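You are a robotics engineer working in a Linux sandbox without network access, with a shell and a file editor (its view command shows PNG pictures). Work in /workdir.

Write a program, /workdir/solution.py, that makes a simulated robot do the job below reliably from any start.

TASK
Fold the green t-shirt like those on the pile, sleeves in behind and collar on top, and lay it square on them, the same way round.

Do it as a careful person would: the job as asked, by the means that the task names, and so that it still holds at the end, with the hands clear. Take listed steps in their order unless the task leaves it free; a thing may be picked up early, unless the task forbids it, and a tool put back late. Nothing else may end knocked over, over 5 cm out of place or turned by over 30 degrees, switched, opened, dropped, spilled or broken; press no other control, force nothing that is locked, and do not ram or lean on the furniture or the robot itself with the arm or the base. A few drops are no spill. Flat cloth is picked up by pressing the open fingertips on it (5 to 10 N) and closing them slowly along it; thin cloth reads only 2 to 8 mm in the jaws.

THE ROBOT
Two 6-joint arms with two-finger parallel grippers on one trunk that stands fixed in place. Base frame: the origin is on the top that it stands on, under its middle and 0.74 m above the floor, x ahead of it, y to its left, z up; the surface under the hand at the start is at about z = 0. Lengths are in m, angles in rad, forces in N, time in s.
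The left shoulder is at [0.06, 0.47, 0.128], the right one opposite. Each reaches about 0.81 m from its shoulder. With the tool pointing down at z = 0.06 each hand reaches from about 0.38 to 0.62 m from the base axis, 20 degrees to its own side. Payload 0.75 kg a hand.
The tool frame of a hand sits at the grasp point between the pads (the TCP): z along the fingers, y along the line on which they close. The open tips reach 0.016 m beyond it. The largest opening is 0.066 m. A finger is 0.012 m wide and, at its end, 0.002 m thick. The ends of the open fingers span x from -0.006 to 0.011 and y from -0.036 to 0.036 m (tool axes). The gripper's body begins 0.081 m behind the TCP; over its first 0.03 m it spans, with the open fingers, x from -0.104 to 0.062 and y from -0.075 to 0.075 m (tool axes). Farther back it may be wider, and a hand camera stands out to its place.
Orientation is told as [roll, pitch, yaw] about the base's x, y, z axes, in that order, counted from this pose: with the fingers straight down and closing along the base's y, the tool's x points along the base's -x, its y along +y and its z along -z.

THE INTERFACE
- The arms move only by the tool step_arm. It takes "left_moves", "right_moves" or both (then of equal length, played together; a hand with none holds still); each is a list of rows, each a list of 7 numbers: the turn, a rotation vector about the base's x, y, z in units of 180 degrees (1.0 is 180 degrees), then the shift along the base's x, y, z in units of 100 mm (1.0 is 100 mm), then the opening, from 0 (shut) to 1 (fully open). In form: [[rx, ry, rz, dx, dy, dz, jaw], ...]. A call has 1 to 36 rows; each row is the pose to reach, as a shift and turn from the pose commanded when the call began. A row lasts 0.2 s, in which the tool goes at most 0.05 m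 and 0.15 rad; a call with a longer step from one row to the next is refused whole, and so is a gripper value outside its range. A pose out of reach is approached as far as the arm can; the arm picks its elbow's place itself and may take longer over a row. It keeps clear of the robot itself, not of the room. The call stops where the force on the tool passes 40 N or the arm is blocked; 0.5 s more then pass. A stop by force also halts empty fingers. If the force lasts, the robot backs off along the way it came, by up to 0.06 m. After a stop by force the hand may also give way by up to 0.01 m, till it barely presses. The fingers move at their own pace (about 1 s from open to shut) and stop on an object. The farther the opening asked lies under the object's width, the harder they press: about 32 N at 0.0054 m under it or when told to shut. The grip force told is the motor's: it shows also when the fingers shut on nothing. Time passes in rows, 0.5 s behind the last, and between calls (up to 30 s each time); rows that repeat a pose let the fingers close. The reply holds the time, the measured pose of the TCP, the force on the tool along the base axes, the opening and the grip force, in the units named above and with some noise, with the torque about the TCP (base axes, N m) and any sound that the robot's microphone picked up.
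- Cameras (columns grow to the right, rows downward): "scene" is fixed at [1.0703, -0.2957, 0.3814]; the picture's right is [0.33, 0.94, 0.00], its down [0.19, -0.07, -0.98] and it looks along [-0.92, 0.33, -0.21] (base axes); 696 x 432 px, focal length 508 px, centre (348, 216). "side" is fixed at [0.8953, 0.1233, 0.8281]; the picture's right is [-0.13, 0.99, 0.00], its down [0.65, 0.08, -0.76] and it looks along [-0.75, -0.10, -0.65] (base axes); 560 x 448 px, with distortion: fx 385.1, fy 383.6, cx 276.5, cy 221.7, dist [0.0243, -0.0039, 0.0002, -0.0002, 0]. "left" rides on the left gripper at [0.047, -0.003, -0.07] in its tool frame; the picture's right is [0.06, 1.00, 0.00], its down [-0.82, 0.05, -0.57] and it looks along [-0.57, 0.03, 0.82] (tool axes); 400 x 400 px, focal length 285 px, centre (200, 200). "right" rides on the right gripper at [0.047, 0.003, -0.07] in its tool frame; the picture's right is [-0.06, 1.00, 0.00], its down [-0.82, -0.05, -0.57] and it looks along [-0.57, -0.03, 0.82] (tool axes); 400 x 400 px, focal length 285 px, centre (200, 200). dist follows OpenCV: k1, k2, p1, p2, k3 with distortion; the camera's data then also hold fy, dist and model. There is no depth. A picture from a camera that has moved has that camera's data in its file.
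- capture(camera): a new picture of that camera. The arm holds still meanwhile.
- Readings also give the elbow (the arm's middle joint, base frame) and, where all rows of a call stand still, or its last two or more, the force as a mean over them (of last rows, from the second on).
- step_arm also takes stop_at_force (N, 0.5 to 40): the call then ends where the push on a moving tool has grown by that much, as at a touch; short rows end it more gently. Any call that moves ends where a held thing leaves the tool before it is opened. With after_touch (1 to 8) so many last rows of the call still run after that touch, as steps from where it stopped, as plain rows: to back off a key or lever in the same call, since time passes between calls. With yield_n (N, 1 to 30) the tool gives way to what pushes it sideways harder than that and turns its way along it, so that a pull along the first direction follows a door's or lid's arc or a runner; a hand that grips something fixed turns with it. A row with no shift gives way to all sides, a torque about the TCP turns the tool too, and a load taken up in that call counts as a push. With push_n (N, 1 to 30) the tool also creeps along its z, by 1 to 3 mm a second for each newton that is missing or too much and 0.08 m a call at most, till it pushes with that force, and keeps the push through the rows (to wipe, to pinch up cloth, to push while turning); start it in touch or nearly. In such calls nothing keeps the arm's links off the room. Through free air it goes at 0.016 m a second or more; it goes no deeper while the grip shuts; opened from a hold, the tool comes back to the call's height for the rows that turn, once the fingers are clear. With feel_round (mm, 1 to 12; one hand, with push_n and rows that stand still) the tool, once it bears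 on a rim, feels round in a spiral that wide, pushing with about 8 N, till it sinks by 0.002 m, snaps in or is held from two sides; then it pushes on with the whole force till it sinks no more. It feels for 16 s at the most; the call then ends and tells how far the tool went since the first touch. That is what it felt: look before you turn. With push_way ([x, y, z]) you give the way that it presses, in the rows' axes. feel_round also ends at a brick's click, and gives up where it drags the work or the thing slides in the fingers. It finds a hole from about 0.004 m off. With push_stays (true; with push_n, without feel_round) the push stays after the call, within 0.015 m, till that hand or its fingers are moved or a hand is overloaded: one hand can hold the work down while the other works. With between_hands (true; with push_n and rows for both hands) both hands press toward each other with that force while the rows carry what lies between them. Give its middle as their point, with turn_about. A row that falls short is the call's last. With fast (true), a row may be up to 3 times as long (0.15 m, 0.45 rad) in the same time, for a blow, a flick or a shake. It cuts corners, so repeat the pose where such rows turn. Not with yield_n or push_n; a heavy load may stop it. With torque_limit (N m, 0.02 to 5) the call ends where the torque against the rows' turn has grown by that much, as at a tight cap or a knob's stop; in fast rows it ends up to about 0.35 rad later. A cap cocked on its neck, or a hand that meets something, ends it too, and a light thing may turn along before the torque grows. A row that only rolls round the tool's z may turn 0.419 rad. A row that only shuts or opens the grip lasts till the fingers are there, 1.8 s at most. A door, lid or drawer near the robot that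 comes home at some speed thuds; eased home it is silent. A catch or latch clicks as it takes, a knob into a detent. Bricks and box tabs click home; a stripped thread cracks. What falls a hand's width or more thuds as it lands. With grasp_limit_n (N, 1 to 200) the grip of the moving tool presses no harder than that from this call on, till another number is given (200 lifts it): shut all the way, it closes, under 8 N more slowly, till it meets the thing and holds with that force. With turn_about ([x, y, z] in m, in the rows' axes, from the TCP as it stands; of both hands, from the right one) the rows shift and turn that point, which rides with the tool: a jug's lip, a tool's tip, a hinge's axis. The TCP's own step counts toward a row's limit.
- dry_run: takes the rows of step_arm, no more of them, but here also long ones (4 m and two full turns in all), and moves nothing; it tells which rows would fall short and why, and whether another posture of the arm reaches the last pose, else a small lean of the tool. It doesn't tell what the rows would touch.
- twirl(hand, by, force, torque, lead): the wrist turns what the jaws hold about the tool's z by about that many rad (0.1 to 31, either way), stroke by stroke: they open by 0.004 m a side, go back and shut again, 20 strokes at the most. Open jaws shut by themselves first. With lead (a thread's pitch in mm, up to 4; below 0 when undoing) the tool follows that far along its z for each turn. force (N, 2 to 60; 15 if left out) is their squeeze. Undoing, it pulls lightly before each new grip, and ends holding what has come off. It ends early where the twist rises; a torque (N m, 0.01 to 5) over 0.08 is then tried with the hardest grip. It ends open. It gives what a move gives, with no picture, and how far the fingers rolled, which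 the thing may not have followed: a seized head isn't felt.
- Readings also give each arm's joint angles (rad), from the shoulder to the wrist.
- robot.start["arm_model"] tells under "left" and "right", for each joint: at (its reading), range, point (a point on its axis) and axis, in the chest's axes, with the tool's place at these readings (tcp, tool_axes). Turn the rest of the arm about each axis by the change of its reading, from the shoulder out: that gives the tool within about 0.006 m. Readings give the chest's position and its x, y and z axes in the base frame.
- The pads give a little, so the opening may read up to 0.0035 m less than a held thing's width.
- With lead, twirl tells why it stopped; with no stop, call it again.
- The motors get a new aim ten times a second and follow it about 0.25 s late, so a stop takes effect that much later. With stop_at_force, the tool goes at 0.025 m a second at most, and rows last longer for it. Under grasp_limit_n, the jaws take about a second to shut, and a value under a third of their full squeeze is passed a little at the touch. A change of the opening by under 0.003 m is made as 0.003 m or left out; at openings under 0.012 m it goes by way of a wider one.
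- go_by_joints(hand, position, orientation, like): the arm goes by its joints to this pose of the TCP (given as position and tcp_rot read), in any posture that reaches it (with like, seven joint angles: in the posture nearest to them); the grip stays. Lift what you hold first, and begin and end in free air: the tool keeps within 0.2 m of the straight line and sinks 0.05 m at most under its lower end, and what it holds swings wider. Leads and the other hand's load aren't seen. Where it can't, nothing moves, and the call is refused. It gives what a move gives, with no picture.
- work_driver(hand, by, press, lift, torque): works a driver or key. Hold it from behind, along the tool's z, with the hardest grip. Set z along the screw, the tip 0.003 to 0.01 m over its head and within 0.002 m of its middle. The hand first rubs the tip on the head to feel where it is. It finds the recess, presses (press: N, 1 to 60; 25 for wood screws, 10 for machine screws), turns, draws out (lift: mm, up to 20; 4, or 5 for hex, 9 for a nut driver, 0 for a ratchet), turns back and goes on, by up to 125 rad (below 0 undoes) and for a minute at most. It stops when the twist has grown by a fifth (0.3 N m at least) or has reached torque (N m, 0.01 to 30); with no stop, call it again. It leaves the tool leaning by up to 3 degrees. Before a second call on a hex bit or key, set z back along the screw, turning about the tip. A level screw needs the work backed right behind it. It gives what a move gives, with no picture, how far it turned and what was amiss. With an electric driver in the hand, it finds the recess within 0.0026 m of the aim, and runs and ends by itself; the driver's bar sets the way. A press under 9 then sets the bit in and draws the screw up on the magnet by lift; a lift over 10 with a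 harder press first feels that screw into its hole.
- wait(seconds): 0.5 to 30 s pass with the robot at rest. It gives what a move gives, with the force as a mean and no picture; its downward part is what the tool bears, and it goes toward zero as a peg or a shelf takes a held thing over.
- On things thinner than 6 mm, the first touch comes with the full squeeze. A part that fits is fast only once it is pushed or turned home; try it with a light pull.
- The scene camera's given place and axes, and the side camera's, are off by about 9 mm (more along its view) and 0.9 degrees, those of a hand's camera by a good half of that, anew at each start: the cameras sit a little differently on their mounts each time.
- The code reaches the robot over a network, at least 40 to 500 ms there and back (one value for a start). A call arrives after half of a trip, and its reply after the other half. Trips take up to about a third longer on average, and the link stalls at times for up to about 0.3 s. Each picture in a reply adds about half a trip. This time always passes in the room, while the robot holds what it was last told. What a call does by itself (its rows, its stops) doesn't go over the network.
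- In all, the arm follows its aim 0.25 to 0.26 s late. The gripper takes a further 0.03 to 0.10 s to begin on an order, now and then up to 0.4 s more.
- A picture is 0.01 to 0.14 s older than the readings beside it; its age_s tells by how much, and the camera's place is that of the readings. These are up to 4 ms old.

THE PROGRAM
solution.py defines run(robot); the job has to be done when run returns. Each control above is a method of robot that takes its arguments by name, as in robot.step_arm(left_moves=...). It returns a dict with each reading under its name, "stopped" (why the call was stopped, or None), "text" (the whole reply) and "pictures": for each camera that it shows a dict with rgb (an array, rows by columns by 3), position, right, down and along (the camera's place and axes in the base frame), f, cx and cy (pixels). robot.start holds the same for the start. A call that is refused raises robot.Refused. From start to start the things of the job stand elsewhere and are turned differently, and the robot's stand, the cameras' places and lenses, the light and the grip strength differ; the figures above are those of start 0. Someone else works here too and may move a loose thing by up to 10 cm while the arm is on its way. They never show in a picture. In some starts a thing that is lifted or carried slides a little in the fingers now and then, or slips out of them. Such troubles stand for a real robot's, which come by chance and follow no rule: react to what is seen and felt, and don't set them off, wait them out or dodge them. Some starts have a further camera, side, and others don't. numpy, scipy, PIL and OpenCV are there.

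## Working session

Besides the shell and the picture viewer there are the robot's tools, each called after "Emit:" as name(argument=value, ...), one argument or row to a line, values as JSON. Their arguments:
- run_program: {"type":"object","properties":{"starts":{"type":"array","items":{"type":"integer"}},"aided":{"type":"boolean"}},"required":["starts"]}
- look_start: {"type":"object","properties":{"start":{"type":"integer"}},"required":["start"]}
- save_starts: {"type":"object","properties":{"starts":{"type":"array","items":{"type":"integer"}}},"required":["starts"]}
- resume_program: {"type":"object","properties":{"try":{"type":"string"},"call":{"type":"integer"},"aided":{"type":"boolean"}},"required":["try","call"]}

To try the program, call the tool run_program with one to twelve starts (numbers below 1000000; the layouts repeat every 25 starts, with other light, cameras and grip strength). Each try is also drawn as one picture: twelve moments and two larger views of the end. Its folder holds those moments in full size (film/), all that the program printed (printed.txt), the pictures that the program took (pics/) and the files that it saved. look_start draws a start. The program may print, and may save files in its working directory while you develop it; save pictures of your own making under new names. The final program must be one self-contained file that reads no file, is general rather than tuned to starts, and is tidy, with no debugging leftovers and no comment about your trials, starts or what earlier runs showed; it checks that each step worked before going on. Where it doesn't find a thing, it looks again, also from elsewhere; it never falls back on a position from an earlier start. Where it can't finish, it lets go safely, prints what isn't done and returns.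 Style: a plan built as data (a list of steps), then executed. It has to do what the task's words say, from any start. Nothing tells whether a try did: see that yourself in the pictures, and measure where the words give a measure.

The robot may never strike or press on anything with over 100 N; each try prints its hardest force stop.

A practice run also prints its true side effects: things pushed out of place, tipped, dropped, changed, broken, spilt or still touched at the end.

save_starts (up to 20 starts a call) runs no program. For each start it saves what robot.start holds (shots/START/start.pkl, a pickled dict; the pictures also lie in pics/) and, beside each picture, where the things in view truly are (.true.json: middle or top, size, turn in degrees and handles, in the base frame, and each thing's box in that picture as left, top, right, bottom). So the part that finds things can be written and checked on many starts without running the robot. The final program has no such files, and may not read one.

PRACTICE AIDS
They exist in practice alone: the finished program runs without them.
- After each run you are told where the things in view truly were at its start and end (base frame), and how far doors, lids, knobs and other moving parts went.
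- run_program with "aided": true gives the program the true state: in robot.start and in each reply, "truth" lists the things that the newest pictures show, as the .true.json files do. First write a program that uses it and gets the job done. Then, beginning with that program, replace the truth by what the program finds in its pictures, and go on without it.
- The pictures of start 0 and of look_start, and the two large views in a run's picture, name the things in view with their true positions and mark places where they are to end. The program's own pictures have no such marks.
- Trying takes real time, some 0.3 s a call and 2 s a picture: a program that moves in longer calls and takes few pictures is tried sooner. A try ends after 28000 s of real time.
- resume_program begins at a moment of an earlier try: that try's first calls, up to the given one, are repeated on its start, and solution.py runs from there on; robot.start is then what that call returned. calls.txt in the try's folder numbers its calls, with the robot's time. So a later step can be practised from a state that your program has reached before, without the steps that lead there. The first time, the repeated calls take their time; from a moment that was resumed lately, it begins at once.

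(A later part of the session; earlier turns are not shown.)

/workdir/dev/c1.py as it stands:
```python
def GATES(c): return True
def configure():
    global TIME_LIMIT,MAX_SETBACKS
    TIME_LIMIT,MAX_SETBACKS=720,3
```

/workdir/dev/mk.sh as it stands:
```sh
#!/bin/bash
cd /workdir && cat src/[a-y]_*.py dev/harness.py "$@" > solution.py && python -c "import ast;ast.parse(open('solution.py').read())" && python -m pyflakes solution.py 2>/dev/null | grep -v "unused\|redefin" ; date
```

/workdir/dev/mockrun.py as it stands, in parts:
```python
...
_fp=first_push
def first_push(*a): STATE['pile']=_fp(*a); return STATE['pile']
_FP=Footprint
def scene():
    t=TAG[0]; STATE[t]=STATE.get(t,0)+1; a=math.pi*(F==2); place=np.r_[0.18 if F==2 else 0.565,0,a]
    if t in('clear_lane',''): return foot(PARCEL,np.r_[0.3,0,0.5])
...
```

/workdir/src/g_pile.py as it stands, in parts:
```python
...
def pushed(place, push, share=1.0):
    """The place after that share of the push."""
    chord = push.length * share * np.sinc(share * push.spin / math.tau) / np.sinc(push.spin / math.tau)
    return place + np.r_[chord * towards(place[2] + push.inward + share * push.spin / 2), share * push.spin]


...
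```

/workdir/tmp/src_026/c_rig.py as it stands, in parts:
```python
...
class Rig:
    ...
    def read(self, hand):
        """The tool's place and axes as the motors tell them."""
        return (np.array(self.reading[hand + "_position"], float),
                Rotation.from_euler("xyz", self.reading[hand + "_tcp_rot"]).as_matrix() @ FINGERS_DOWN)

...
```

```bash
cd /workdir && cat src/h_unfold.py src/j_plan.py dev/e8.py dev/harness.py dev/mock.py
```

```text
# ----------------------------------------------------- laying the shirt flat

ALONG_X, ALONG_Y = np.eye(2)
BITE, HEM_HOLD, HEM_MISFIT, TANGLED, ROUNDS = 0.018, 0.288, 0.155, 0.066, 18
FRONT, UNKNOWN, BACK = 1, 0, -1
TRAIL_VIEW = ((0.22, 0.18, 0.45), (0.32, 0.0), 0.0)
# The two ways to lay the shirt down between the arms: the x of its hem, and the way up its body.
LAYS = ((0.145, ALONG_X), (0.59, -ALONG_X))
# Tracks of the fingertips. For shaking: x and height. For laying: distance from where the hem is to end, and height.
SHAKE_OUT = [(0.5, 0.51), (0.38, 0.41)] * 2 + [(0.63, 0.43)] * 2 + [(0.46, 0.285), (0.32, 0.145), (0.22, 0.02)]
TURN_OVER = [(0.05, 0.47)] * 2 + [(0.2, 0.315), (0.34, 0.185), (0.44, 0.285)]
LAY_DOWN = [(0.46, 0.47)] * 3 + [(0.29, 0.305), (0.14, 0.145), (0.04, 0.02), (0.0, 0.011)]


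def hoist_and_drag(rig, hand):
    """Shake the shirt from one hand and draw it over the table, so that its lowest point trails; returns the way."""
    start, end = np.array([0.175, -0.07 * SIDE[hand]]), np.array([0.495, 0.165 * SIDE[hand]])
    top, dip, middle, low = (upright(at(xy, z), rig.aim[hand][YAW]) for xy, z in (
        (start, 0.58), (start, 0.36), (0.6 * start + 0.4 * end, 0.5), (end, 0.18)))
    rig.move({hand: [changed(rig.aim[hand], z=0.15), top, dip, top, dip, top, top, middle, low]},
             [STEADY, BRISK] + [QUICK] * 4 + [STEADY] * 3)
    return unit(end - start)


def spread(job):
    """Stretch the shirt between both hands, shake it out and lay it down toward the robot."""
    bar, middle = Bar(job.rig, ALONG_Y), np.array([0.39, job.lane])
    bar.width = min(bar.width, 0.4)
    bar.hoist(middle, 0.49)
    while bar.width < 0.52 and bar.tension() < 4.5:
        bar.width += 0.025
        bar.go([(middle, 0.49)], STEADY)
    bar.width = norm(np.subtract(*bar.ends()))
    bar.go([(np.array([x, middle[1]]), z) for x, z in SHAKE_OUT], [QUICK] * 4 + [BRISK] * 2 + [0.045] * 3)


def spread_by_ends(job, shirt, scores, hoists, depth):
    """Hang the shirt from the best-scoring point of its outline and then from whatever hangs lowest, so many times
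    in all, which finds two ends of it; then spread it by them."""
    rig = job.rig
    point, inward = shirt.tip(scores - 3 * np.maximum(0, 0.17 - shirt.outline[:, 0]))
    for count in range(1, hoists + 3):
        hand, pose = best_pinch(point + (depth if count == 1 else BITE) * inward, inward, 0.048)
        pinch(rig, {hand: pose})
        way, free = hoist_and_drag(rig, hand), other(hand)
        rig.move({free: [view_pose(free, *TRAIL_VIEW)] * 2}, QUICK)
        trail = Footprint([rig.look(free)])
        if not trail.found:
            raise Trouble("lost sight of the shirt")
        point, inward = trail.tip(-trail.outline @ way)
        pose = pinch_pose(free, point + BITE * inward, inward, 0.045)[1]
        if count >= hoists and pose is not None and norm(point - rig.aim[hand][:2]) > 0.22:
            pinch(rig, {free: pose})
            return spread(job)
        release(rig)
    raise Trouble("found no two ends of the shirt")


def spread_again(job, shirt):
    """Spread the shirt by what hung lowest the last time and the point farthest from that."""
    lowest = shirt.tip(shirt.outline[:, 0])
    tips = [lowest, shirt.tip(np.linalg.norm(shirt.outline - lowest[0], axis=1))]
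    options = [(math.inf, None)]
    for pair in (tips, tips[::-1]):
        span = pair[0][0] - pair[1][0]
        spin = wrap(heading(ALONG_Y) - heading(span))
        costs, poses = zip(*(pinch_pose(hand, point + BITE * inward, inward, 0.045, to_turn=spin)
                             for hand, (point, inward) in zip(HANDS, pair)))
        if span[1] > -0.05 and norm(span) > 0.22:
            options.append((sum(costs) + abs(spin), poses))
    poses = min(options, key=lambda option: option[0])[1]
    if poses is None:
        raise Trouble("the ends of the shirt are out of reach")
    pinch(job.rig, dict(zip(HANDS, poses)))
    spread(job)


def hem_hold(corners, up, face):
    """The best way to take the hem's corners so that the shirt comes to lie face up: the poses, the lay, and whether
    that turns the shirt over; or None."""
    options = [(math.inf, None)]
    for pair, lay in itertools.product((corners, corners[::-1]), LAYS):
        span = pair[0] - pair[1]
        spin = wrap(heading(ALONG_Y) - heading(span))
        flips = bool(towards(heading(up) + spin) @ lay[1] < 0)
        ways = [unit(up - SIDE[hand] * unit(span)) for hand in HANDS]
        costs, poses = zip(*(pinch_pose(hand, corner + 0.016 * way, way, 0.04, 0.0, spin + flips * mirror_twist(way, span))
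                             for hand, corner, way in zip(HANDS, pair, ways)))
        if span[1] > -0.08 and abs(spin) < 2.3 and norm(span) > 0.2 and flips == (face != FRONT):
            options.append((sum(costs) + 0.5 * abs(spin), (dict(zip(HANDS, poses)), lay, flips)))
    return min(options, key=lambda option: option[0])[1]


def lay_by_hem(job, poses, lay, flips):
    """Let the shirt hang from the corners of its hem, and lay it down collar first."""
    pinch(job.rig, poses)
    hem, up, hem_line = np.array([lay[0], job.lane]), lay[1], poses["left"][:2] - poses["right"][:2]
    bar = Bar(job.rig, ALONG_Y, [flips * mirror_twist(jaw_line(poses[hand]), hem_line) for hand in HANDS])
    bar.width = HEM_HOLD
    stops = [(hem + distance * up, z) for distance, z in (LAY_DOWN if flips else TURN_OVER + LAY_DOWN)]
    bar.hoist(hem + 0.25 * up, 0.47)
    bar.go(stops, [BRISK] + [STEADY] * (len(stops) - 1))
    let_go(job.rig, {hand: 0.025 * SIDE[hand] * ALONG_Y - 0.035 * up for hand in HANDS}, 0.04)


def face_of(layout):
    """Which side of the body is up. A print right at the far end from the hem is on a part that has flopped over."""
    if layout.shirt.emblem_area < 0.0006:
        return BACK if layout.length > 0.33 else UNKNOWN
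    return FRONT if within(layout.place, layout.shirt.emblem.mean(0))[0] < -0.06 else BACK


def lay_flat(job):
    """Work the shirt open until it lies flat and face up between the arms."""
    spreads = lays = misses = 0
    for _ in range(ROUNDS):
        job.check_time()
        shirt = job.shirt()
        layout, (corners, up, misfit) = flat_layout(shirt), shirt.hem()
        if face_of(layout) == FRONT and layout.is_open() and abs(layout.up[0]) > 0.95:
            return
        hold = hem_hold(corners, up, face_of(layout))
        try:
            if hold and misfit < HEM_MISFIT and shirt.area > TANGLED and lays < 5:
                spreads, lays = 0, lays + (1 if layout.length > 0.33 or spreads else 2)
                lay_by_hem(job, *hold)
            elif spreads % 3 and shirt.area > TANGLED:
                spreads += 1
                spread_again(job, shirt)
            elif spreads:
                spreads = 1
                spread_by_ends(job, shirt, shirt.outline[:, 0], 1, BITE)
            else:
                spreads, lays = 1, 0
                heaped = shirt.area < TANGLED  # a heap's outline looks wider than it is
                reach = np.linalg.norm(shirt.outline - shirt.centre, axis=1)
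                spread_by_ends(job, shirt, reach, 1 + heaped, BITE * (1 + heaped + min(misses, 2)))
            misses = 0
        except Trouble as trouble:
            spreads, misses = 0, misses + isinstance(trouble, Miss)
        release(job.rig)
    raise Trouble("could not get the shirt to lie flat")


# ------------------------------------------------------------------- the job

TIME_LIMIT, MAX_SETBACKS = 2400.0, 8


class OutOfTime(Exception):
    """The job has taken too long."""


class Job:
    """What the steps know and hand on to each other."""

    def __init__(self, robot):
        self.rig, self.setbacks, self.views = Rig(robot), 0, []
        self.pile = self.pile_home = self.side = self.lane = self.facing = self.length = self.seen = None
        self.pile_moved = self.stacked = False

    def shirt(self, z=0.006):
        """The shirt's footprint on the level z; the last pictures serve if the arms have not moved since."""
        fresh = self.seen is not None and self.seen[0] is self.rig.reading
        shirt = search(self.rig, self.seen[1] if fresh else survey(self.rig), z)
        self.seen = self.rig.reading, shirt.views
        return shirt

    def check_time(self):
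        if self.rig.reading["t"] > TIME_LIMIT:
            raise OutOfTime("the time is up")

    def demand(self, holds, complaint, patience):
        """Insist on something; a matter of neatness only up to so many setbacks (0: always)."""
        if not holds and not 0 < patience <= self.setbacks:
            raise Trouble(complaint)


def calibrate_arms(job):
    job.views += tour(job.rig)
    error, matches = calibrate(job.views)
    job.demand(matches > 60, "too little to be seen for calibrating the arms", 1)
    job.rig.set_error(error)
    for view in job.views:
        view.correct(error[view.hand])


def find_pile(job):
    """Find the pile, and choose the y at which the shirt can be laid out clear of it."""
    views, job.views = job.views or survey(job.rig), []
    job.pile, pile = see_pile(job.rig, views, False)
    job.pile_home, job.side = job.pile, -np.sign(job.pile[1])
    room = np.abs(pile.outline[pile.outline[:, 0] < 0.45, 1]).min(initial=1.0)
    job.lane = np.sign(job.pile[1]) * np.clip(room - 0.31, -0.04, 0.0)


def clear_lane(job):
    """Before another try at folding: the shirt comes off the pile, and the pile goes back to its place."""
    if not job.pile_moved:
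        return
    job.check_time()
    rig, shirt = job.rig, job.shirt(0.03)
    if job.stacked or clearance(job.pile, shirt.outline) < 0.01:
        away = np.array([0.33, -0.25 * np.sign(job.pile_home[1])])
        point, inward = shirt.tip(-np.linalg.norm(shirt.outline - away, axis=1))
        spot = point + 0.02 * inward
        hand, pose = best_pinch(spot, inward, 0.045, PILE_HEIGHT * (clearance(job.pile, spot[None]) < 0))
        pinch(rig, {hand: pose})
        rig.move({hand: [upright(at(xy, z), pose[YAW]) for xy, z in ((spot, 0.5), (away, 0.55), (away, 0.15))]})
        release(rig)
        shirt, job.stacked = job.shirt(), False
    follow_pile(job, job.pile)
    send_pile_home(job, np.vstack([FIXTURES, shirt.outline[::6]]))


def return_pile(job):
    if job.pile_moved:
        follow_pile(job, job.pile)
        send_pile_home(job)


def let_all_go(job):
    release(job.rig)


def clear_hands(job):
    park(job.rig, *HANDS)


Step = namedtuple("Step", "task action back_to")
PLAN = [
    Step("calibrate the arms", calibrate_arms, calibrate_arms),
    Step("find the pile", find_pile, find_pile),
    Step("clear the space between the arms", clear_lane, clear_lane),
    Step("lay the shirt flat, face up", lay_flat, clear_lane),
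    Step("fold its lower half behind", fold_in_half, clear_lane),
    Step("fold its sides and sleeves behind", fold_sides, clear_lane),
    Step("slide the pile between the arms", fetch_pile, fetch_pile),
    Step("lay the shirt on the pile", stack, clear_lane),
    Step("slide the pile back to its place", return_pile, return_pile),
    Step("take the hands clear", clear_hands, clear_hands),
]
# What is done before giving up, so that nothing is left held or out of place.
WIND_UP = [let_all_go, return_pile, clear_hands]


def attempt(job, action):
    """Do one action; returns what went wrong, if anything."""
    try:
        action(job)
    except (Trouble, OutOfTime, job.rig.robot.Refused) as trouble:
        return trouble
    return None


def execute(job):
    """Work through the plan, going back as it says after a setback; returns the steps that are left undone."""
    index = 0
    while index < len(PLAN) and job.setbacks <= MAX_SETBACKS:
        step = PLAN[index]
        trouble = attempt(job, step.action)
        if trouble is None:
            index += 1
            continue
        print(f"setback in '{step.task}': {trouble}")
        if isinstance(trouble, OutOfTime):
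            break
        job.setbacks += 1
        attempt(job, let_all_go)
        if not isinstance(trouble, Miss):
            index = [earlier.action for earlier in PLAN].index(step.back_to)
    return PLAN[index:]


def run(robot):
    job = Job(robot)
    undone = execute(job)
    if undone:
        for action in WIND_UP:
            attempt(job, action)
    for step in undone:
        print("not done:", step.task)
_run=run
def _lay(l): return f"L {l.length:.3f} up {heading(l.up):.2f} hem {l.hem} edges {np.array([l.edge(s,u) for u in (-0.12,-0.23,-0.32) for s in (1,-1)])} open {l.is_open()} face {face_of(l)}"
_shirt=Job.shirt
def shirt_(self,z=0.006):
    f=_shirt(self,z); c,up,m=f.hem(); print(f'SHIRT #{SPY.n} t={self.rig.reading["t"]} area {f.area:.3f} bee {f.emblem_area:.4f} misfit {m:.3f}',_lay(flat_layout(f))); tru(); return f
Job.shirt=shirt_
for n_ in 'spread_by_ends spread_again fold_in_half fold_sides fetch_pile stack return_pile clear_lane'.split(): traced(n_)
def _bee(l): return within(l.place,l.shirt.emblem.mean(0)) if l.shirt.emblem_area else None
traced('half_layout',lambda l,*a: print('HALF L %.3f'%l.length,l.place,'edges',np.array([l.edge(s,u) for u in (0.03-l.length,-0.1) for s in (1,-1)]),'top',np.array([l.top(v) for v in (0.095,-0.095)]),'bee',_bee(l)),tag=False)
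traced('parcel_layout',lambda l,*a: print('PARCEL L %.3f'%l.length,l.place,'box',l.shirt.box(l.place[2]),'edges',np.array([l.edge(s,u) for u in (-0.045,0.03-l.length) for s in (1,-1)]),'bee',_bee(l)),tag=False)
_se=stack_errors
traced('lies_square',lambda r,job,l,slack: (print('STACKERR',r,slack,(_se(job,l).ravel()*1000).round(0),'bee',within(job.pile,l.shirt.emblem.mean(0)),'beyond %.3f'%(np.abs(within(job.pile,l.shirt.outline))-PILE_HALF).max(),'pile',job.pile),slabs(),tru()),tag=False)
traced('pinch_crease',lambda bar,rig,*a: print('CREASE gaps',rig.gap('left'),rig.gap('right'),'width %.3f spin %.2f'%(bar.width,bar.spin),bar.slants),tag=False)
traced('lay_by_hem',lambda r,job,poses,lay,flips: print('HEMLAY',lay,flips))
traced('shove',lambda r,rig,hand,poses,way: print('PUSH',hand,'lean %.2f'%(poses[0][LEAN]@way),poses[0][:2],poses[-1][:2]))
def _sp(r,rig,views,st,rough=None): print('SEEN',r[0],'area %.4f'%r[1].area); slabs()
traced('see_pile',_sp)
for k_,s_ in enumerate(PLAN): PLAN[k_]=s_._replace(action=globals()[s_.action.__name__],back_to=globals()[s_.back_to.__name__]) if s_.action.__name__!='g' else s_
_demand=Job.demand
def demand(self,holds,complaint,patience):
    if not holds: print('DEMAND failed:',complaint)
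    if GATES(complaint): _demand(self,holds,complaint,patience)
Job.demand=demand
_init=Job.__init__
def init(self,robot):
    global JOB
    _init(self,robot); JOB=self; prepare(self)
Job.__init__=init
import traceback as _tb
SKIP=28
def prepare(job): pass
def run(robot):
    configure()
    try: _run(Spy(robot))
    except Exception: print('CRASH',_tb.format_exc())
    finally:
        print('END',JOB.rig.reading['t'],_time.time()-_W0); tru(); slabs(); dump(error=JOB.rig.error,skip=SKIP)

import time as _time, pickle as _pickle, builtins as _b, os as _os
np.set_printoptions(precision=3,suppress=True,linewidth=220)
_LOG=open('log.txt','w'); _W0=_time.time(); REC=[]
ST=int(re.findall(r'start(\d+)',_os.getcwd())[0]) if '_start' in _os.getcwd() else 0
def print(*a):
    _LOG.write(' '.join(str(x) for x in a)+'\n'); _LOG.flush()
class Spy:
    def __init__(s,robot):
        global SPY
        SPY=s; s._r=robot; s.start=robot.start; s.Refused=robot.Refused; s.n=0; s.rig=None; s.truth=robot.start.get('truth')
    def __getattr__(s,name):
        def call(**k):
            res=getattr(s._r,name)(**k); s.n+=1
            if res.get('truth'): s.truth=res['truth']
            e={a:b for a,b in res.items() if a not in('text','pictures')}; e.update(call=name,n=s.n,args={a:b for a,b in k.items() if 'moves' not in a}); REC.append(e)
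            if name!='capture':
                hs=[h for h in HANDS if h+'_moves' in k]
                print(f"  #{s.n} [{_time.time()-_W0:.0f}s t={res.get('t')}] rows={len(k[hs[0]+'_moves']) if hs else ''} {e['args']}",*[f"| {h[0]} {res[h+'_position']} F{res[h+'_force']} gap {res[h+'_finger_gap']}" for h in hs])
                extra=[l[:150] for l in res.get('text','').split('\n') if l and not l.startswith(('t:','left_','right_','chest','stops so far','left joints','right joints'))]
                if extra: print('      TEXT',extra)
            return res
        return call
    def shirt(s):
        t=[x for x in (s.truth or []) if 'green' in x['name']]
        return t[0] if t else None
def tru():
    t=SPY.shirt()
    if t: print('   TRUTH',t['own_corners'],t['neck'],t['lies_open'],t['top_z'])
def slabs(): print('   SLABS',[(x['centre'],x.get('yaw')) for x in SPY.truth or [] if 'folded' in x['name']])
VIEWS=[]; TAG=['']
_look=Rig.look
def _spy_look(self,hand):
    v=_look(self,hand); VIEWS.append(dict(n=self.robot.n,hand=hand,joints=v.joints,rgb=v.rgb,focal=v.focal,centre=v.centre,mount=v.mount,mount_axes=v.mount_axes,error=self.error[hand].copy(),truth=self.robot.truth,tag=TAG[0])); return v
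Rig.look=_spy_look
_play=Rig.play
def _spy_play(self,rows,loaded=False,**o):
    r=_play(self,rows,loaded,**o)
    if r: print('      ENDED',r)
    REC[-1]['aim']={h:rows[h][-1] for h in rows}; REC[-1]['where']={h:self.where(h) for h in HANDS}
    print('       off(mm)',*[f"{h[0]} {((self.where(h)-rows[h][-1])[:3]*1000).round(0)} aim {rows[h][-1]}" for h in rows])
    return r
Rig.play=_spy_play
def dump(**k): _pickle.dump(dict(rec=REC,views=VIEWS,**k),open('log.pkl','wb'))
def traced(name,after=None,tag=True):
    f=globals()[name]
    def g(*a,**k):
        print('>>',name,*[x for x in a if isinstance(x,(np.ndarray,float,int,str)) and np.size(x)<8])
        if tag: TAG[0]=name
        try: r=f(*a,**k)
        except Trouble as e:
            print('!!',name,repr(e)); raise
        if after: after(r,*a)
        return r
    globals()[name]=g
exec(open('/workdir/dev/lib.py').read())
class Refused(Exception): pass
class Mock:
    Refused=Refused
    def __init__(s):
        s.p={h:home(h)[:3] for h in HANDS}; s.R={h:FINGERS_DOWN.copy() for h in HANDS}; s.g={h:0.066 for h in HANDS}; s.t=0; s.start=s.read(); s.log=[]
    def read(s):
        d=dict(t=s.t,stopped=None)
        for h in HANDS:
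            q=inverse(h,s.p[h],s.R[h])*JOINT_SIGNS[h]
            d.update({h+'_position':s.p[h],h+'_tcp_rot':Rotation.from_matrix(s.R[h]@FINGERS_DOWN).as_euler('xyz'),h+'_finger_gap':max(s.g[h],0.003),h+'_force':[0,0,0],h+'_joint angles':np.insert(q,2,0)})
        return d
    def step_arm(s,fast=False,**k):
        n=0; P={}
        for h in HANDS:
            if h+'_moves' in k:
                r=np.array(k[h+'_moves']); n=len(r); assert n<=36
                p0,R0=s.p[h],s.R[h]; P[h]=[]
                for row in r:
                    p=p0+row[3:6]/10; R=turn(row[:3]*math.pi)@R0
                    assert norm(p-s.p[h])<=0.05*(3 if fast else 1)+1e-6 and norm(turn_of(R@s.R[h].T))<=0.15*(3 if fast else 1)+1e-6,(norm(p-s.p[h]),norm(turn_of(R@s.R[h].T)))
                    q=inverse(h,p,R)
                    if not (np.all(q>JOINT_LOW-0.03) and np.all(q<JOINT_HIGH+0.03)) or norm(forward(h,q)[0]-p)>0.002: print('   LIMIT',h,p,q)
                    s.p[h],s.R[h],s.g[h]=p,R,row[6]*0.066; P[h].append((p,R))
        s.t+=0.2*n+0.7
        if CHECK:
            A=[]
            for i in range(n):
                for h in P: s.p[h],s.R[h]=P[h][i]
                A.append(apart(s))
            s.log.append(np.min(A,0)); s.worst=np.argmin(A,0)
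        if VERB: print(f'  t={s.t:.1f} n={n}',*[f'{h[0]} {pose_of(h,s.p[h],s.R[h],s.g[h])}' for h in P])
        return s.read()
    def capture(s,camera):
        if camera not in HANDS: return {}
        h=camera; return dict(pictures={h:dict(rgb=np.zeros((400,400,3),np.uint8),f=285,cx=200,cy=200,position=s.p[h],right=s.R[h][:,0],down=s.R[h][:,1],along=s.R[h][:,2])})
VERB=True; CHECK=False
def foot(poly,place,bee=0):
    g=TABLE_GRID; P=place[:2]+np.array(poly)@axes_2d(place[2]); m=np.zeros(g.shape,np.uint8); cv2.fillPoly(m,[np.int32(np.round(g.pixels(P)))],1); m=m>0
    f=Footprint.__new__(Footprint); f.points=g.xy[m]; f.area=len(f.points)*g.cell**2; f.emblem_area=bee; f.found=f.whole=True; f.centre=f.points.mean(0); f.views=[]
    f.outline=g.metres(max(cv2.findContours(np.uint8(m),cv2.RETR_EXTERNAL,cv2.CHAIN_APPROX_NONE)[0],key=len)[:,0]); return f
def sym(half): return half+[(u,-v) for u,v in half[::-1]]
FLAT=sym([(-0.01,0.02),(0,0.047),(-0.035,0.15),(-0.1,0.245),(-0.175,0.205),(-0.16,0.152),(-0.42,0.152)])
BUNCH=sym([(-0.01,0.02),(0,0.047),(-0.05,0.14),(-0.12,0.2),(-0.175,0.19),(-0.16,0.152),(-0.42,0.152)])
STRIP=sym([(-0.01,0.02),(0,0.047),(-0.015,0.095),(-0.42,0.095)])
PARCEL=sym([(0.112,0.095),(-0.112,0.095)])
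def _box(x0,x1,y,z0,z1): return np.array([(a,b,c) for a in np.linspace(x0,x1,6) for b in np.linspace(-y,y,7) for c in np.linspace(z0,z1,4)])
BODY=np.vstack([_box(-0.035,0.062,0.075,-0.13,-0.081),_box(-0.03,0.035,0.04,-0.25,-0.13),_box(-0.115,-0.03,0.03,-0.15,-0.07),_box(0.03,0.07,0.022,-0.09,-0.05),_box(-0.01,0.015,0.02,-0.05,0.016)])
from scipy.spatial import cKDTree
def cloud(h,p,R):
    q=inverse(h,p,R); elbow=SHOULDER[h]+UPPER_ARM*(rot_z(q[0])@rot_y(q[1]+ELBOW_SET))[:,2]; w=p-0.2*R[:,2]
    arm=np.array([elbow+s*(w-elbow)+0.03*np.array(d) for s in np.linspace(0,1,12) for d in [(1,0,0),(-1,0,0),(0,1,0),(0,-1,0),(0,0,1),(0,0,-1)]])
    return np.vstack([p+BODY@R.T,arm])
def apart(s):
    c=[cloud(h,s.p[h],s.R[h]) for h in HANDS]
    return cKDTree(c[0]).query(c[1])[0].min(), min(np.linalg.norm(x[:,:2],axis=1).min() for x in c), min(x[:len(BODY)-168,2].min() for x in c)
HALFF=sym([(-0.01,0.02),(0,0.047),(-0.035,0.15),(-0.1,0.22),(-0.175,0.2),(-0.16,0.152),(-0.222,0.152)])
```

```bash
cd /workdir && sed -i 's/^MEETING, MEETING_SLACK = .*/MEETING, MEETING_SLACK = np.array([0.328, 0.035, 0.25]), np.array([0.012, 0.02, 0.4])/' src/i_fold.py && python - <<'E'
s=open('dev/mockrun.py').read()
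s=s.replace("def first_push(*a): STATE['pile']=_fp(*a); return STATE['pile']","def first_push(*a):\n    p=_fp(*a)\n    if p: STATE['pile']=pushed(a[0],p)\n    return p")
open('dev/mockrun.py','w').write(s)
E
dev/mk.sh dev/e8.py dev/c1.py; export OMP_NUM_THREADS=1; for f in 1 2; do timeout 280 python dev/mockrun.py $f | grep -c LIMIT; grep -v "^  #\|off(mm)" tmp/log.txt | cut -c1-220 | head -80; done
```

```text
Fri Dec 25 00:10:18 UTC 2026
0
>> see_pile False
SEEN [ 0.293 -0.383  0.002] area 0.0434
   SLABS []
>> clear_lane
SHIRT #6 t=4.6 area 0.044 bee 0.0000 misfit 0.277 L 0.199 up -0.80 hem [0.254 0.084] edges [0.097 0.14  0.    0.111 0.    0.   ] open False face 0
>> spread_by_ends 2 0.036
SHIRT #44 t=79.0 area 0.085 bee 0.0000 misfit 0.125 L 0.334 up -1.88 hem [0.314 0.159] edges [0.189 0.055 0.191 0.102 0.152 0.139] open False face -1
>> lay_by_hem True
HEMLAY (0.145, array([1., 0.])) True
SHIRT #55 t=103.5 area 0.141 bee 0.0030 misfit 0.036 L 0.421 up 0.00 hem [0.144 0.   ] edges [0.238 0.24  0.152 0.152 0.152 0.152] open True face 1
>> fold_in_half
SHIRT #55 t=103.5 area 0.141 bee 0.0030 misfit 0.036 L 0.421 up 0.00 hem [0.144 0.   ] edges [0.238 0.24  0.152 0.152 0.152 0.152] open True face 1
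>> pinch_crease 0.0
CREASE gaps 0.003 0.003 width 0.280 spin 0.00 {'left': np.float64(0.0), 'right': np.float64(0.0)}
>> fold_sides
SHIRT #66 t=126.19999999999999 area 0.076 bee 0.0030 misfit 0.217 L 0.220 up 2.46 hem [ 0.374 -0.119] edges [0.158 0.174 0.163 0.069 0.    0.   ] open False face 1
>> half_layout [1. 0.]
HALF L 0.221 [ 0.425 -0.04   0.   ] edges [0.152 0.152 0.22  0.22 ] top [-0.015 -0.015] bee [-0.139 -0.   ]
>> pinch_crease 0.0
CREASE gaps 0.003 0.003 width 0.164 spin 1.62 {'left': np.float64(0.15), 'right': np.float64(0.35)}
>> fetch_pile
>> see_pile False 0.0019568375516656918
SEEN [ 0.293 -0.383  0.002] area 0.0434
   SLABS []
>> shove right [0.115 0.993]
PUSH right lean 0.28 [ 0.29  -0.517] [ 0.302 -0.063]
>> see_pile False -0.114754109261145
SEEN [ 0.316  0.035 -0.132] area 0.0431
   SLABS []
>> stack
>> parcel_layout [0. 1.]
PARCEL L 0.226 [0.587 0.113 1.606] box (array([0.592, 0.   , 1.606]), array([0.113, 0.095]), np.float64(0.002911802612503331)) edges [0.091 0.098 0.096 0.093] bee [-0.143 -0.   ]
>> pinch_crease 0.0
CREASE gaps 0.003 0.003 width 0.172 spin -1.66 {'left': np.float64(0.15), 'right': np.float64(0.35)}
>> parcel_layout [ 0.991 -0.132]
PARCEL L 0.225 [ 0.428  0.043 -0.089] box (array([ 0.316,  0.052, -0.089]), array([0.113, 0.097]), np.float64(0.002935086597298159)) edges [0.094 0.099 0.098 0.095] bee [-0.142 -0.   ]
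>> lies_square 0.014
STACKERR False 0.014 [ -3.  -3.   1.  -0.  18.  18. -16. -14.] bee [-0.032  0.016] beyond 0.020 pile [ 0.316  0.035 -0.132]
   SLABS []
>> pinch_crease 0.042
CREASE gaps 0.003 0.003 width 0.186 spin 0.13 {'left': np.float64(0.15), 'right': np.float64(0.15)}
>> parcel_layout [ 0.991 -0.132]
PARCEL L 0.225 [ 0.428  0.043 -0.089] box (array([ 0.316,  0.052, -0.089]), array([0.113, 0.097]), np.float64(0.002935086597298159)) edges [0.094 0.099 0.098 0.095] bee [-0.142 -0.   ]
>> lies_square 0.016
STACKERR False 0.016 [ -3.  -3.   1.  -0.  18.  18. -16. -14.] bee [-0.032  0.016] beyond 0.020 pile [ 0.316  0.035 -0.132]
   SLABS []
>> pinch_crease 0.042
CREASE gaps 0.003 0.003 width 0.204 spin 0.16 {'left': np.float64(0.15), 'right': np.float64(0.15)}
>> parcel_layout [ 0.991 -0.132]
PARCEL L 0.225 [ 0.428  0.043 -0.089] box (array([ 0.316,  0.052, -0.089]), array([0.113, 0.097]), np.float64(0.002935086597298159)) edges [0.094 0.099 0.098 0.095] bee [-0.142 -0.   ]
>> lies_square 0.018
STACKERR False 0.018 [ -3.  -3.   1.  -0.  18.  18. -16. -14.] bee [-0.032  0.016] beyond 0.020 pile [ 0.316  0.035 -0.132]
   SLABS []
>> pinch_crease 0.042
CREASE gaps 0.003 0.003 width 0.225 spin 0.18 {'left': np.float64(0.0), 'right': np.float64(0.0)}
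>> parcel_layout [ 0.991 -0.132]
PARCEL L 0.225 [ 0.428  0.043 -0.089] box (array([ 0.316,  0.052, -0.089]), array([0.113, 0.097]), np.float64(0.002935086597298159)) edges [0.094 0.099 0.098 0.095] bee [-0.142 -0.   ]
>> lies_square 0.021
STACKERR True 0.021 [ -3.  -3.   1.  -0.  18.  18. -16. -14.] bee [-0.032  0.016] beyond 0.020 pile [ 0.316  0.035 -0.132]
   SLABS []
>> parcel_layout [ 0.991 -0.132]
PARCEL L 0.225 [ 0.428  0.043 -0.089] box (array([ 0.316,  0.052, -0.089]), array([0.113, 0.097]), np.float64(0.002935086597298159)) edges [0.094 0.099 0.098 0.095] bee [-0.142 -0.   ]
>> lies_square 0.022
STACKERR True 0.022 [ -5.  -3.   1.  -0.  20.  18. -16. -14.] bee [-0.032  0.016] beyond 0.020 pile [ 0.316  0.035 -0.132]
   SLABS []
>> return_pile
>> see_pile True -0.1322074017810883
SEEN [ 0.316  0.035 -0.132] area 0.0431
   SLABS []
>> shove left [ 0.036 -0.999]
PUSH left lean 0.28 [0.326 0.169] [ 0.292 -0.15 ]
>> see_pile True 0.0357925982189117
SEEN [ 0.303 -0.245  0.001] area 0.0434
   SLABS []
>> shove right [-0.01 -1.  ]
PUSH right lean 0.28 [ 0.304 -0.111] [ 0.304 -0.281]
>> see_pile True -0.010265387653221304
SEEN [ 0.303 -0.38   0.025] area 0.0434
   SLABS []
END 299.90000000000015 2.6236374378204346
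0
>> see_pile False
SEEN [ 0.307  0.483 -3.14 ] area 0.0434
   SLABS []
>> clear_lane
SHIRT #6 t=4.6 area 0.044 bee 0.0000 misfit 0.277 L 0.199 up -0.80 hem [0.254 0.084] edges [0.097 0.14  0.    0.111 0.    0.   ] open False face 0
>> spread_by_ends 2 0.036
SHIRT #43 t=78.1 area 0.085 bee 0.0000 misfit 0.125 L 0.334 up -1.88 hem [0.314 0.159] edges [0.189 0.055 0.191 0.102 0.152 0.139] open False face -1
>> lay_by_hem True
HEMLAY (0.145, array([1., 0.])) True
SHIRT #54 t=102.39999999999999 area 0.141 bee 0.0030 misfit 0.031 L 0.419 up 3.14 hem [0.6 0. ] edges [0.24  0.238 0.152 0.152 0.152 0.152] open True face 1
>> fold_in_half
SHIRT #54 t=102.39999999999999 area 0.141 bee 0.0030 misfit 0.031 L 0.419 up 3.14 hem [0.6 0. ] edges [0.24  0.238 0.152 0.152 0.152 0.152] open True face 1
>> pinch_crease 0.0
CREASE gaps 0.003 0.003 width 0.280 spin 0.00 {'left': np.float64(0.0), 'right': np.float64(0.0)}
>> fold_sides
SHIRT #65 t=125.09999999999998 area 0.076 bee 0.0030 misfit 0.215 L 0.219 up 0.68 hem [ 0.256 -0.119] edges [0.174 0.159 0.069 0.162 0.    0.   ] open False face 1
>> half_layout [-1. -0.]
HALF L 0.223 [ 0.205 -0.039 -3.038] edges [0.175 0.183 0.228 0.195] top [-0.004 -0.025] bee [-0.138  0.015]
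>> pinch_crease 0.0
CREASE gaps 0.003 0.003 width 0.166 spin 1.42 {'left': np.float64(0.15), 'right': np.float64(0.35)}
>> fetch_pile
>> see_pile False -3.140048727630563
SEEN [ 0.307  0.483 -3.14 ] area 0.0434
   SLABS []
>> shove left [ 0.092 -0.996]
PUSH left lean 0.28 [0.304 0.617] [0.316 0.133]
>> see_pile False -3.0494542184271087
SEEN [ 0.328  0.035 -3.076] area 0.0434
   SLABS []
>> stack
>> parcel_layout [-0. -1.]
PARCEL L 0.226 [ 0.597 -0.113 -1.536] box (array([ 0.592,  0.   , -1.536]), array([0.113, 0.095]), np.float64(0.002911802612503289)) edges [0.091 0.098 0.096 0.093] bee [-0.143 -0.   ]
>> pinch_crease 0.0
CREASE gaps 0.003 0.003 width 0.172 spin -1.57 {'left': np.float64(0.15), 'right': np.float64(0.35)}
>> parcel_layout [-0.998 -0.066]
PARCEL L 0.225 [ 0.216  0.045 -3.076] box (array([ 0.328,  0.052, -3.076]), array([0.112, 0.095]), np.float64(0.0025135993698962855)) edges [0.098 0.093 0.094 0.096] bee [-0.142 -0.   ]
>> lies_square 0.014
STACKERR False 0.014 [ -5.  -5.  -2.   0.  20.  20. -14. -18.] bee [-0.031 -0.018] beyond 0.020 pile [ 0.328  0.035 -3.076]
   SLABS []
>> pinch_crease 0.042
CREASE gaps 0.003 0.003 width 0.180 spin -0.16 {'left': np.float64(0.15), 'right': np.float64(0.35)}
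>> parcel_layout [-0.998 -0.066]
PARCEL L 0.225 [ 0.216  0.045 -3.076] box (array([ 0.328,  0.052, -3.076]), array([0.112, 0.095]), np.float64(0.0025135993698962855)) edges [0.098 0.093 0.094 0.096] bee [-0.142 -0.   ]
>> lies_square 0.016
STACKERR False 0.016 [ -5.  -5.  -2.   0.  20.  20. -14. -18.] bee [-0.031 -0.018] beyond 0.020 pile [ 0.328  0.035 -3.076]
   SLABS []
>> pinch_crease 0.042
CREASE gaps 0.003 0.003 width 0.189 spin -0.21 {'left': np.float64(0.15), 'right': np.float64(0.35)}
>> parcel_layout [-0.998 -0.066]
PARCEL L 0.225 [ 0.216  0.045 -3.076] box (array([ 0.328,  0.052, -3.076]), array([0.112, 0.095]), np.float64(0.0025135993698962855)) edges [0.098 0.093 0.094 0.096] bee [-0.142 -0.   ]
>> lies_square 0.018
STACKERR False 0.018 [ -5.  -5.  -2.   0.  20.  20. -14. -18.] bee [-0.031 -0.018] beyond 0.020 pile [ 0.328  0.035 -3.076]
   SLABS []
>> pinch_crease 0.042
CREASE gaps 0.003 0.003 width 0.202 spin -0.26 {'left': np.float64(0.15), 'right': np.float64(0.35)}
>> parcel_layout [-0.998 -0.066]
PARCEL L 0.225 [ 0.216  0.045 -3.076] box (array([ 0.328,  0.052, -3.076]), array([0.112, 0.095]), np.float64(0.0025135993698962855)) edges [0.098 0.093 0.094 0.096] bee [-0.142 -0.   ]
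>> lies_square 0.021
STACKERR True 0.021 [ -5.  -5.  -2.   0.  20.  20. -14. -18.] bee [-0.031 -0.018] beyond 0.020 pile [ 0.328  0.035 -3.076]
   SLABS []
>> parcel_layout [-0.998 -0.066]
PARCEL L 0.225 [ 0.216  0.045 -3.076] box (array([ 0.328,  0.052, -3.076]), array([0.112, 0.095]), np.float64(0.0025135993698962855)) edges [0.098 0.093 0.094 0.096] bee [-0.142 -0.   ]
>> lies_square 0.022
STACKERR True 0.022 [ -2.  -5.  -2.   0.  16.  20. -14. -18.] bee [-0.031 -0.018] beyond 0.020 pile [ 0.328  0.035 -3.076]
   SLABS []
>> return_pile
>> see_pile True -3.075634157207024
SEEN [ 0.328  0.035 -3.076] area 0.0434
   SLABS []
>> shove right [-0.066  0.998]
PUSH right lean 0.28 [ 0.337 -0.099] [0.321 0.14 ]
>> see_pile True -3.075634157207024
SEEN [ 0.314  0.234 -3.084] area 0.0432
   SLABS []
>> shove left [-0.003  1.   ]
PUSH left lean 0.28 [0.319 0.101] [0.305 0.384]
>> see_pile True -3.1388616962819773
SEEN [ 0.307  0.483 -3.139] area 0.0434
   SLABS []
END 314.8999999999999 2.6959121227264404
```

Emit:
run_program(
  starts=[126,133,135,142,129,130,127,141,144,132,131,138],
  aided=true,
)

```text
start 126: the program ran to its end; ended at 581 s after 260 calls; force stops 0; side effects: none; picture: runs/027_start126/film.png
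truly, at the start (base frame, m): green t-shirt middle [0.286, -0.086, 0.029], its own corners (two of the hem, then the upper outer ends) [[0.332, -0.066, 0.001], [0.284, -0.074, 0.001], [0.219, -0.019, 0.002], [0.325, -0.181, 0.005]], the middle of its top edge [0.24, -0.118, 0.002], 22% lying open; folded t-shirt middle [0.307, 0.483, 0.031], turned 91.0 degrees; folded t-shirt middle [0.309, 0.48, 0.01], turned 89.0 degrees
truly, at the end (base frame, m): green t-shirt middle [0.325, 0.484, 0.053], its own corners (two of the hem, then the upper outer ends) [[0.284, 0.462, 0.047], [0.248, 0.495, 0.051], [0.304, 0.454, 0.058], [0.323, 0.508, 0.042]], the middle of its top edge [0.198, 0.473, 0.043], 31% lying open; folded t-shirt middle [0.303, 0.48, 0.031], turned 91.0 degrees; folded t-shirt middle [0.3, 0.478, 0.01], turned 91.0 degrees

start 133: the program ran to its end; ended at 748 s after 333 calls; force stops 1, the hardest at 40 N; side effects: none; picture: runs/027_start133/film.png
truly, at the start (base frame, m): green t-shirt middle [0.418, -0.06, 0.029], its own corners (two of the hem, then the upper outer ends) [[0.466, -0.071, 0.001], [0.424, -0.048, 0.001], [0.404, 0.034, 0.002], [0.393, -0.16, 0.005]], the middle of its top edge [0.362, -0.058, 0.002], 22% lying open
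truly, at the end (base frame, m): green t-shirt middle [0.417, -0.032, 0.007], its own corners (two of the hem, then the upper outer ends) [[0.628, -0.162, 0.007], [0.599, 0.117, 0.006], [0.298, 0.138, 0.001], [0.337, -0.194, 0.001]], the middle of its top edge [0.225, -0.054, 0.002], 82% lying open; folded t-shirt middle [0.407, 0.483, 0.031], turned 91.0 degrees; folded t-shirt middle [0.409, 0.48, 0.01], turned 89.0 degrees

start 135: the program ran to its end; ended at 735 s after 325 calls; force stops 0; side effects: none; picture: runs/027_start135/film.png
truly, at the start (base frame, m): green t-shirt middle [0.345, -0.145, 0.029], its own corners (two of the hem, then the upper outer ends) [[0.395, -0.145, 0.001], [0.348, -0.133, 0.001], [0.31, -0.057, 0.002], [0.343, -0.248, 0.005]], the middle of its top edge [0.29, -0.156, 0.002], 22% lying open; folded t-shirt middle [0.307, 0.483, 0.031], turned 91.0 degrees; folded t-shirt middle [0.309, 0.48, 0.01], turned 89.0 degrees
truly, at the end (base frame, m): green t-shirt middle [0.272, 0.044, 0.01], its own corners (two of the hem, then the upper outer ends) [[0.278, -0.051, 0.004], [0.173, -0.168, 0.002], [0.46, -0.068, 0.002], [0.187, 0.258, 0.007]], the middle of its top edge [0.376, 0.178, 0.002], 62% lying open; folded t-shirt middle [0.316, 0.478, 0.031], turned 92.0 degrees; folded t-shirt middle [0.314, 0.48, 0.01], turned 92.0 degrees

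start 142: the program ran to its end; ended at 571 s after 284 calls; force stops 0; side effects: none; picture: runs/027_start142/film.png
truly, at the start (base frame, m): green t-shirt middle [0.407, -0.14, 0.029], its own corners (two of the hem, then the upper outer ends) [[0.455, -0.148, 0.001], [0.411, -0.129, 0.001], [0.386, -0.048, 0.002], [0.388, -0.242, 0.005]], the middle of its top edge [0.35, -0.143, 0.002], 22% lying open
truly, at the end (base frame, m): green t-shirt middle [0.416, 0.489, 0.052], its own corners (two of the hem, then the upper outer ends) [[0.358, 0.503, 0.043], [0.327, 0.535, 0.043], [0.38, 0.466, 0.053], [0.428, 0.507, 0.043]], the middle of its top edge [0.298, 0.501, 0.044], 29% lying open; folded t-shirt middle [0.395, 0.496, 0.031], turned 82.0 degrees; folded t-shirt middle [0.397, 0.501, 0.01], turned 80.0 degrees

start 129: the program ran to its end; ended at 143 s after 117 calls; force stops 0; side effects: none; picture: runs/027_start129/film.png
truly, at the start (base frame, m): green t-shirt middle [0.434, -0.159, 0.029], its own corners (two of the hem, then the upper outer ends) [[0.481, -0.144, 0.001], [0.433, -0.147, 0.001], [0.374, -0.087, 0.002], [0.464, -0.258, 0.005]], the middle of its top edge [0.385, -0.187, 0.002], 22% lying open
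truly, at the end (base frame, m): green t-shirt middle [0.434, -0.159, 0.029], its own corners (two of the hem, then the upper outer ends) [[0.481, -0.144, 0.001], [0.433, -0.147, 0.001], [0.374, -0.087, 0.002], [0.464, -0.258, 0.005]], the middle of its top edge [0.385, -0.187, 0.002], 22% lying open; folded t-shirt middle [0.407, 0.483, 0.031], turned 91.0 degrees; folded t-shirt middle [0.409, 0.48, 0.01], turned 89.0 degrees

start 130: the program ran to its end; ended at 854 s after 396 calls; force stops 0; side effects: shirt pile was pushed out of place; picture: runs/027_start130/film.png
truly, at the start (base frame, m): green t-shirt middle [0.42, -0.117, 0.029], its own corners (two of the hem, then the upper outer ends) [[0.47, -0.114, 0.001], [0.423, -0.104, 0.001], [0.381, -0.03, 0.002], [0.423, -0.22, 0.005]], the middle of its top edge [0.366, -0.13, 0.002], 22% lying open
truly, at the end (base frame, m): green t-shirt middle [0.573, 0.015, 0.019], its own corners (two of the hem, then the upper outer ends) [[0.521, -0.027, 0.002], [0.55, -0.062, 0.006], [0.617, -0.027, 0.023], [0.556, -0.023, 0.011]], the middle of its top edge [0.598, -0.111, 0.002], 26% lying open; folded t-shirt middle [0.425, 0.474, 0.031], turned 85.0 degrees; folded t-shirt middle [0.474, 0.476, 0.01], turned 82.0 degrees

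start 127: the program ran to its end; ended at 793 s after 380 calls; force stops 0; side effects: none; picture: runs/027_start127/film.png
truly, at the start (base frame, m): green t-shirt middle [0.357, 0.249, 0.029], its own corners (two of the hem, then the upper outer ends) [[0.307, 0.249, 0.001], [0.354, 0.237, 0.001], [0.391, 0.161, 0.002], [0.36, 0.352, 0.005]], the middle of its top edge [0.412, 0.26, 0.002], 21% lying open; folded t-shirt middle [0.293, -0.383, 0.031], turned -89.0 degrees; folded t-shirt middle [0.291, -0.38, 0.01], turned -91.0 degrees
truly, at the end (base frame, m): green t-shirt middle [0.266, 0.041, 0.009], its own corners (two of the hem, then the upper outer ends) [[0.214, -0.22, 0.003], [0.318, -0.01, 0.002], [0.17, 0.274, 0.013], [0.446, -0.071, 0.001]], the middle of its top edge [0.349, 0.17, 0.002], 55% lying open; folded t-shirt middle [0.301, -0.382, 0.031], turned -86.0 degrees; folded t-shirt middle [0.314, -0.375, 0.01], turned -86.0 degrees

start 141: the program ran to its end; ended at 343 s after 173 calls; force stops 0; side effects: none; picture: runs/027_start141/film.png
truly, at the start (base frame, m): green t-shirt middle [0.349, 0.226, 0.029], its own corners (two of the hem, then the upper outer ends) [[0.302, 0.211, 0.001], [0.35, 0.214, 0.001], [0.409, 0.153, 0.002], [0.32, 0.325, 0.005]], the middle of its top edge [0.398, 0.254, 0.002], 22% lying open; folded t-shirt middle [0.293, -0.383, 0.031], turned -89.0 degrees; folded t-shirt middle [0.291, -0.38, 0.01], turned -91.0 degrees
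truly, at the end (base frame, m): green t-shirt middle [0.305, -0.379, 0.055], its own corners (two of the hem, then the upper outer ends) [[0.401, -0.343, 0.046], [0.373, -0.387, 0.047], [0.365, -0.363, 0.043], [0.343, -0.409, 0.062]], the middle of its top edge [0.418, -0.395, 0.043], 28% lying open; folded t-shirt middle [0.316, -0.376, 0.031], turned -95.0 degrees; folded t-shirt middle [0.315, -0.38, 0.01], turned -95.0 degrees

start 144: the program ran to its end; ended at 469 s after 223 calls; force stops 0; side effects: none; picture: runs/027_start144/film.png
truly, at the start (base frame, m): green t-shirt middle [0.35, 0.258, 0.029], its own corners (two of the hem, then the upper outer ends) [[0.302, 0.248, 0.001], [0.35, 0.245, 0.001], [0.402, 0.179, 0.002], [0.332, 0.36, 0.005]], the middle of its top edge [0.402, 0.28, 0.002], 22% lying open; folded t-shirt middle [0.293, -0.383, 0.031], turned -89.0 degrees; folded t-shirt middle [0.291, -0.38, 0.01], turned -91.0 degrees
truly, at the end (base frame, m): green t-shirt middle [0.298, -0.391, 0.056], its own corners (two of the hem, then the upper outer ends) [[0.404, -0.348, 0.043], [0.358, -0.383, 0.05], [0.373, -0.389, 0.045], [0.332, -0.436, 0.067]], the middle of its top edge [0.408, -0.386, 0.043], 28% lying open; folded t-shirt middle [0.314, -0.383, 0.031], turned -92.0 degrees; folded t-shirt middle [0.314, -0.385, 0.01], turned -92.0 degrees

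start 132: the program ran to its end; ended at 779 s after 388 calls; force stops 0; side effects: none; picture: runs/027_start132/film.png
truly, at the start (base frame, m): green t-shirt middle [0.401, 0.183, 0.029], its own corners (two of the hem, then the upper outer ends) [[0.352, 0.193, 0.001], [0.395, 0.171, 0.001], [0.416, 0.089, 0.002], [0.426, 0.283, 0.005]], the middle of its top edge [0.457, 0.182, 0.002], 22% lying open; folded t-shirt middle [0.343, -0.433, 0.031], turned -89.0 degrees; folded t-shirt middle [0.341, -0.43, 0.01], turned -91.0 degrees
truly, at the end (base frame, m): green t-shirt middle [0.579, -0.003, 0.015], its own corners (two of the hem, then the upper outer ends) [[0.523, 0.105, 0.01], [0.552, 0.067, 0.004], [0.55, 0.014, 0.001], [0.603, 0.009, 0.01]], the middle of its top edge [0.597, 0.11, 0.003], 25% lying open; folded t-shirt middle [0.328, -0.435, 0.031], turned -89.0 degrees; folded t-shirt middle [0.331, -0.437, 0.01], turned -90.0 degrees

start 131: the program ran to its end; ended at 765 s after 385 calls; force stops 10, the hardest at 40 N; side effects: none; picture: runs/027_start131/film.png
truly, at the start (base frame, m): green t-shirt middle [0.179, -0.01, 0.029], its own corners (two of the hem, then the upper outer ends) [[0.219, -0.04, 0.001], [0.188, -0.002, 0.001], [0.202, 0.081, 0.002], [0.116, -0.092, 0.005]], the middle of its top edge [0.127, 0.013, 0.002], 22% lying open; folded t-shirt middle [0.559, 0.407, 0.031], turned 46.0 degrees; folded t-shirt middle [0.558, 0.404, 0.01], turned 44.0 degrees
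truly, at the end (base frame, m): green t-shirt middle [0.262, -0.007, 0.012], its own corners (two of the hem, then the upper outer ends) [[0.203, 0.186, 0.022], [0.271, 0.193, 0.002], [0.443, -0.009, 0.009], [0.189, -0.107, 0.021]], the middle of its top edge [0.257, -0.191, 0.002], 50% lying open; folded t-shirt middle [0.547, 0.417, 0.031], turned 39.0 degrees; folded t-shirt middle [0.554, 0.418, 0.01], turned 39.0 degrees

start 138: the program ran to its end; ended at 359 s after 173 calls; force stops 0; side effects: none; picture: runs/027_start138/film.png
truly, at the start (base frame, m): green t-shirt middle [0.167, 0.055, 0.029], its own corners (two of the hem, then the upper outer ends) [[0.134, 0.018, 0.001], [0.174, 0.044, 0.001], [0.256, 0.022, 0.002], [0.092, 0.126, 0.005]], the middle of its top edge [0.195, 0.103, 0.002], 22% lying open; folded t-shirt middle [0.549, -0.417, 0.031], turned -44.0 degrees; folded t-shirt middle [0.545, -0.416, 0.01], turned -46.0 degrees
truly, at the end (base frame, m): green t-shirt middle [0.536, -0.43, 0.054], its own corners (two of the hem, then the upper outer ends) [[0.567, -0.334, 0.043], [0.594, -0.384, 0.055], [0.576, -0.397, 0.042], [0.573, -0.43, 0.065]], the middle of its top edge [0.624, -0.351, 0.043], 29% lying open; folded t-shirt middle [0.544, -0.417, 0.031], turned -48.0 degrees; folded t-shirt middle [0.547, -0.42, 0.01], turned -48.0 degrees
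```

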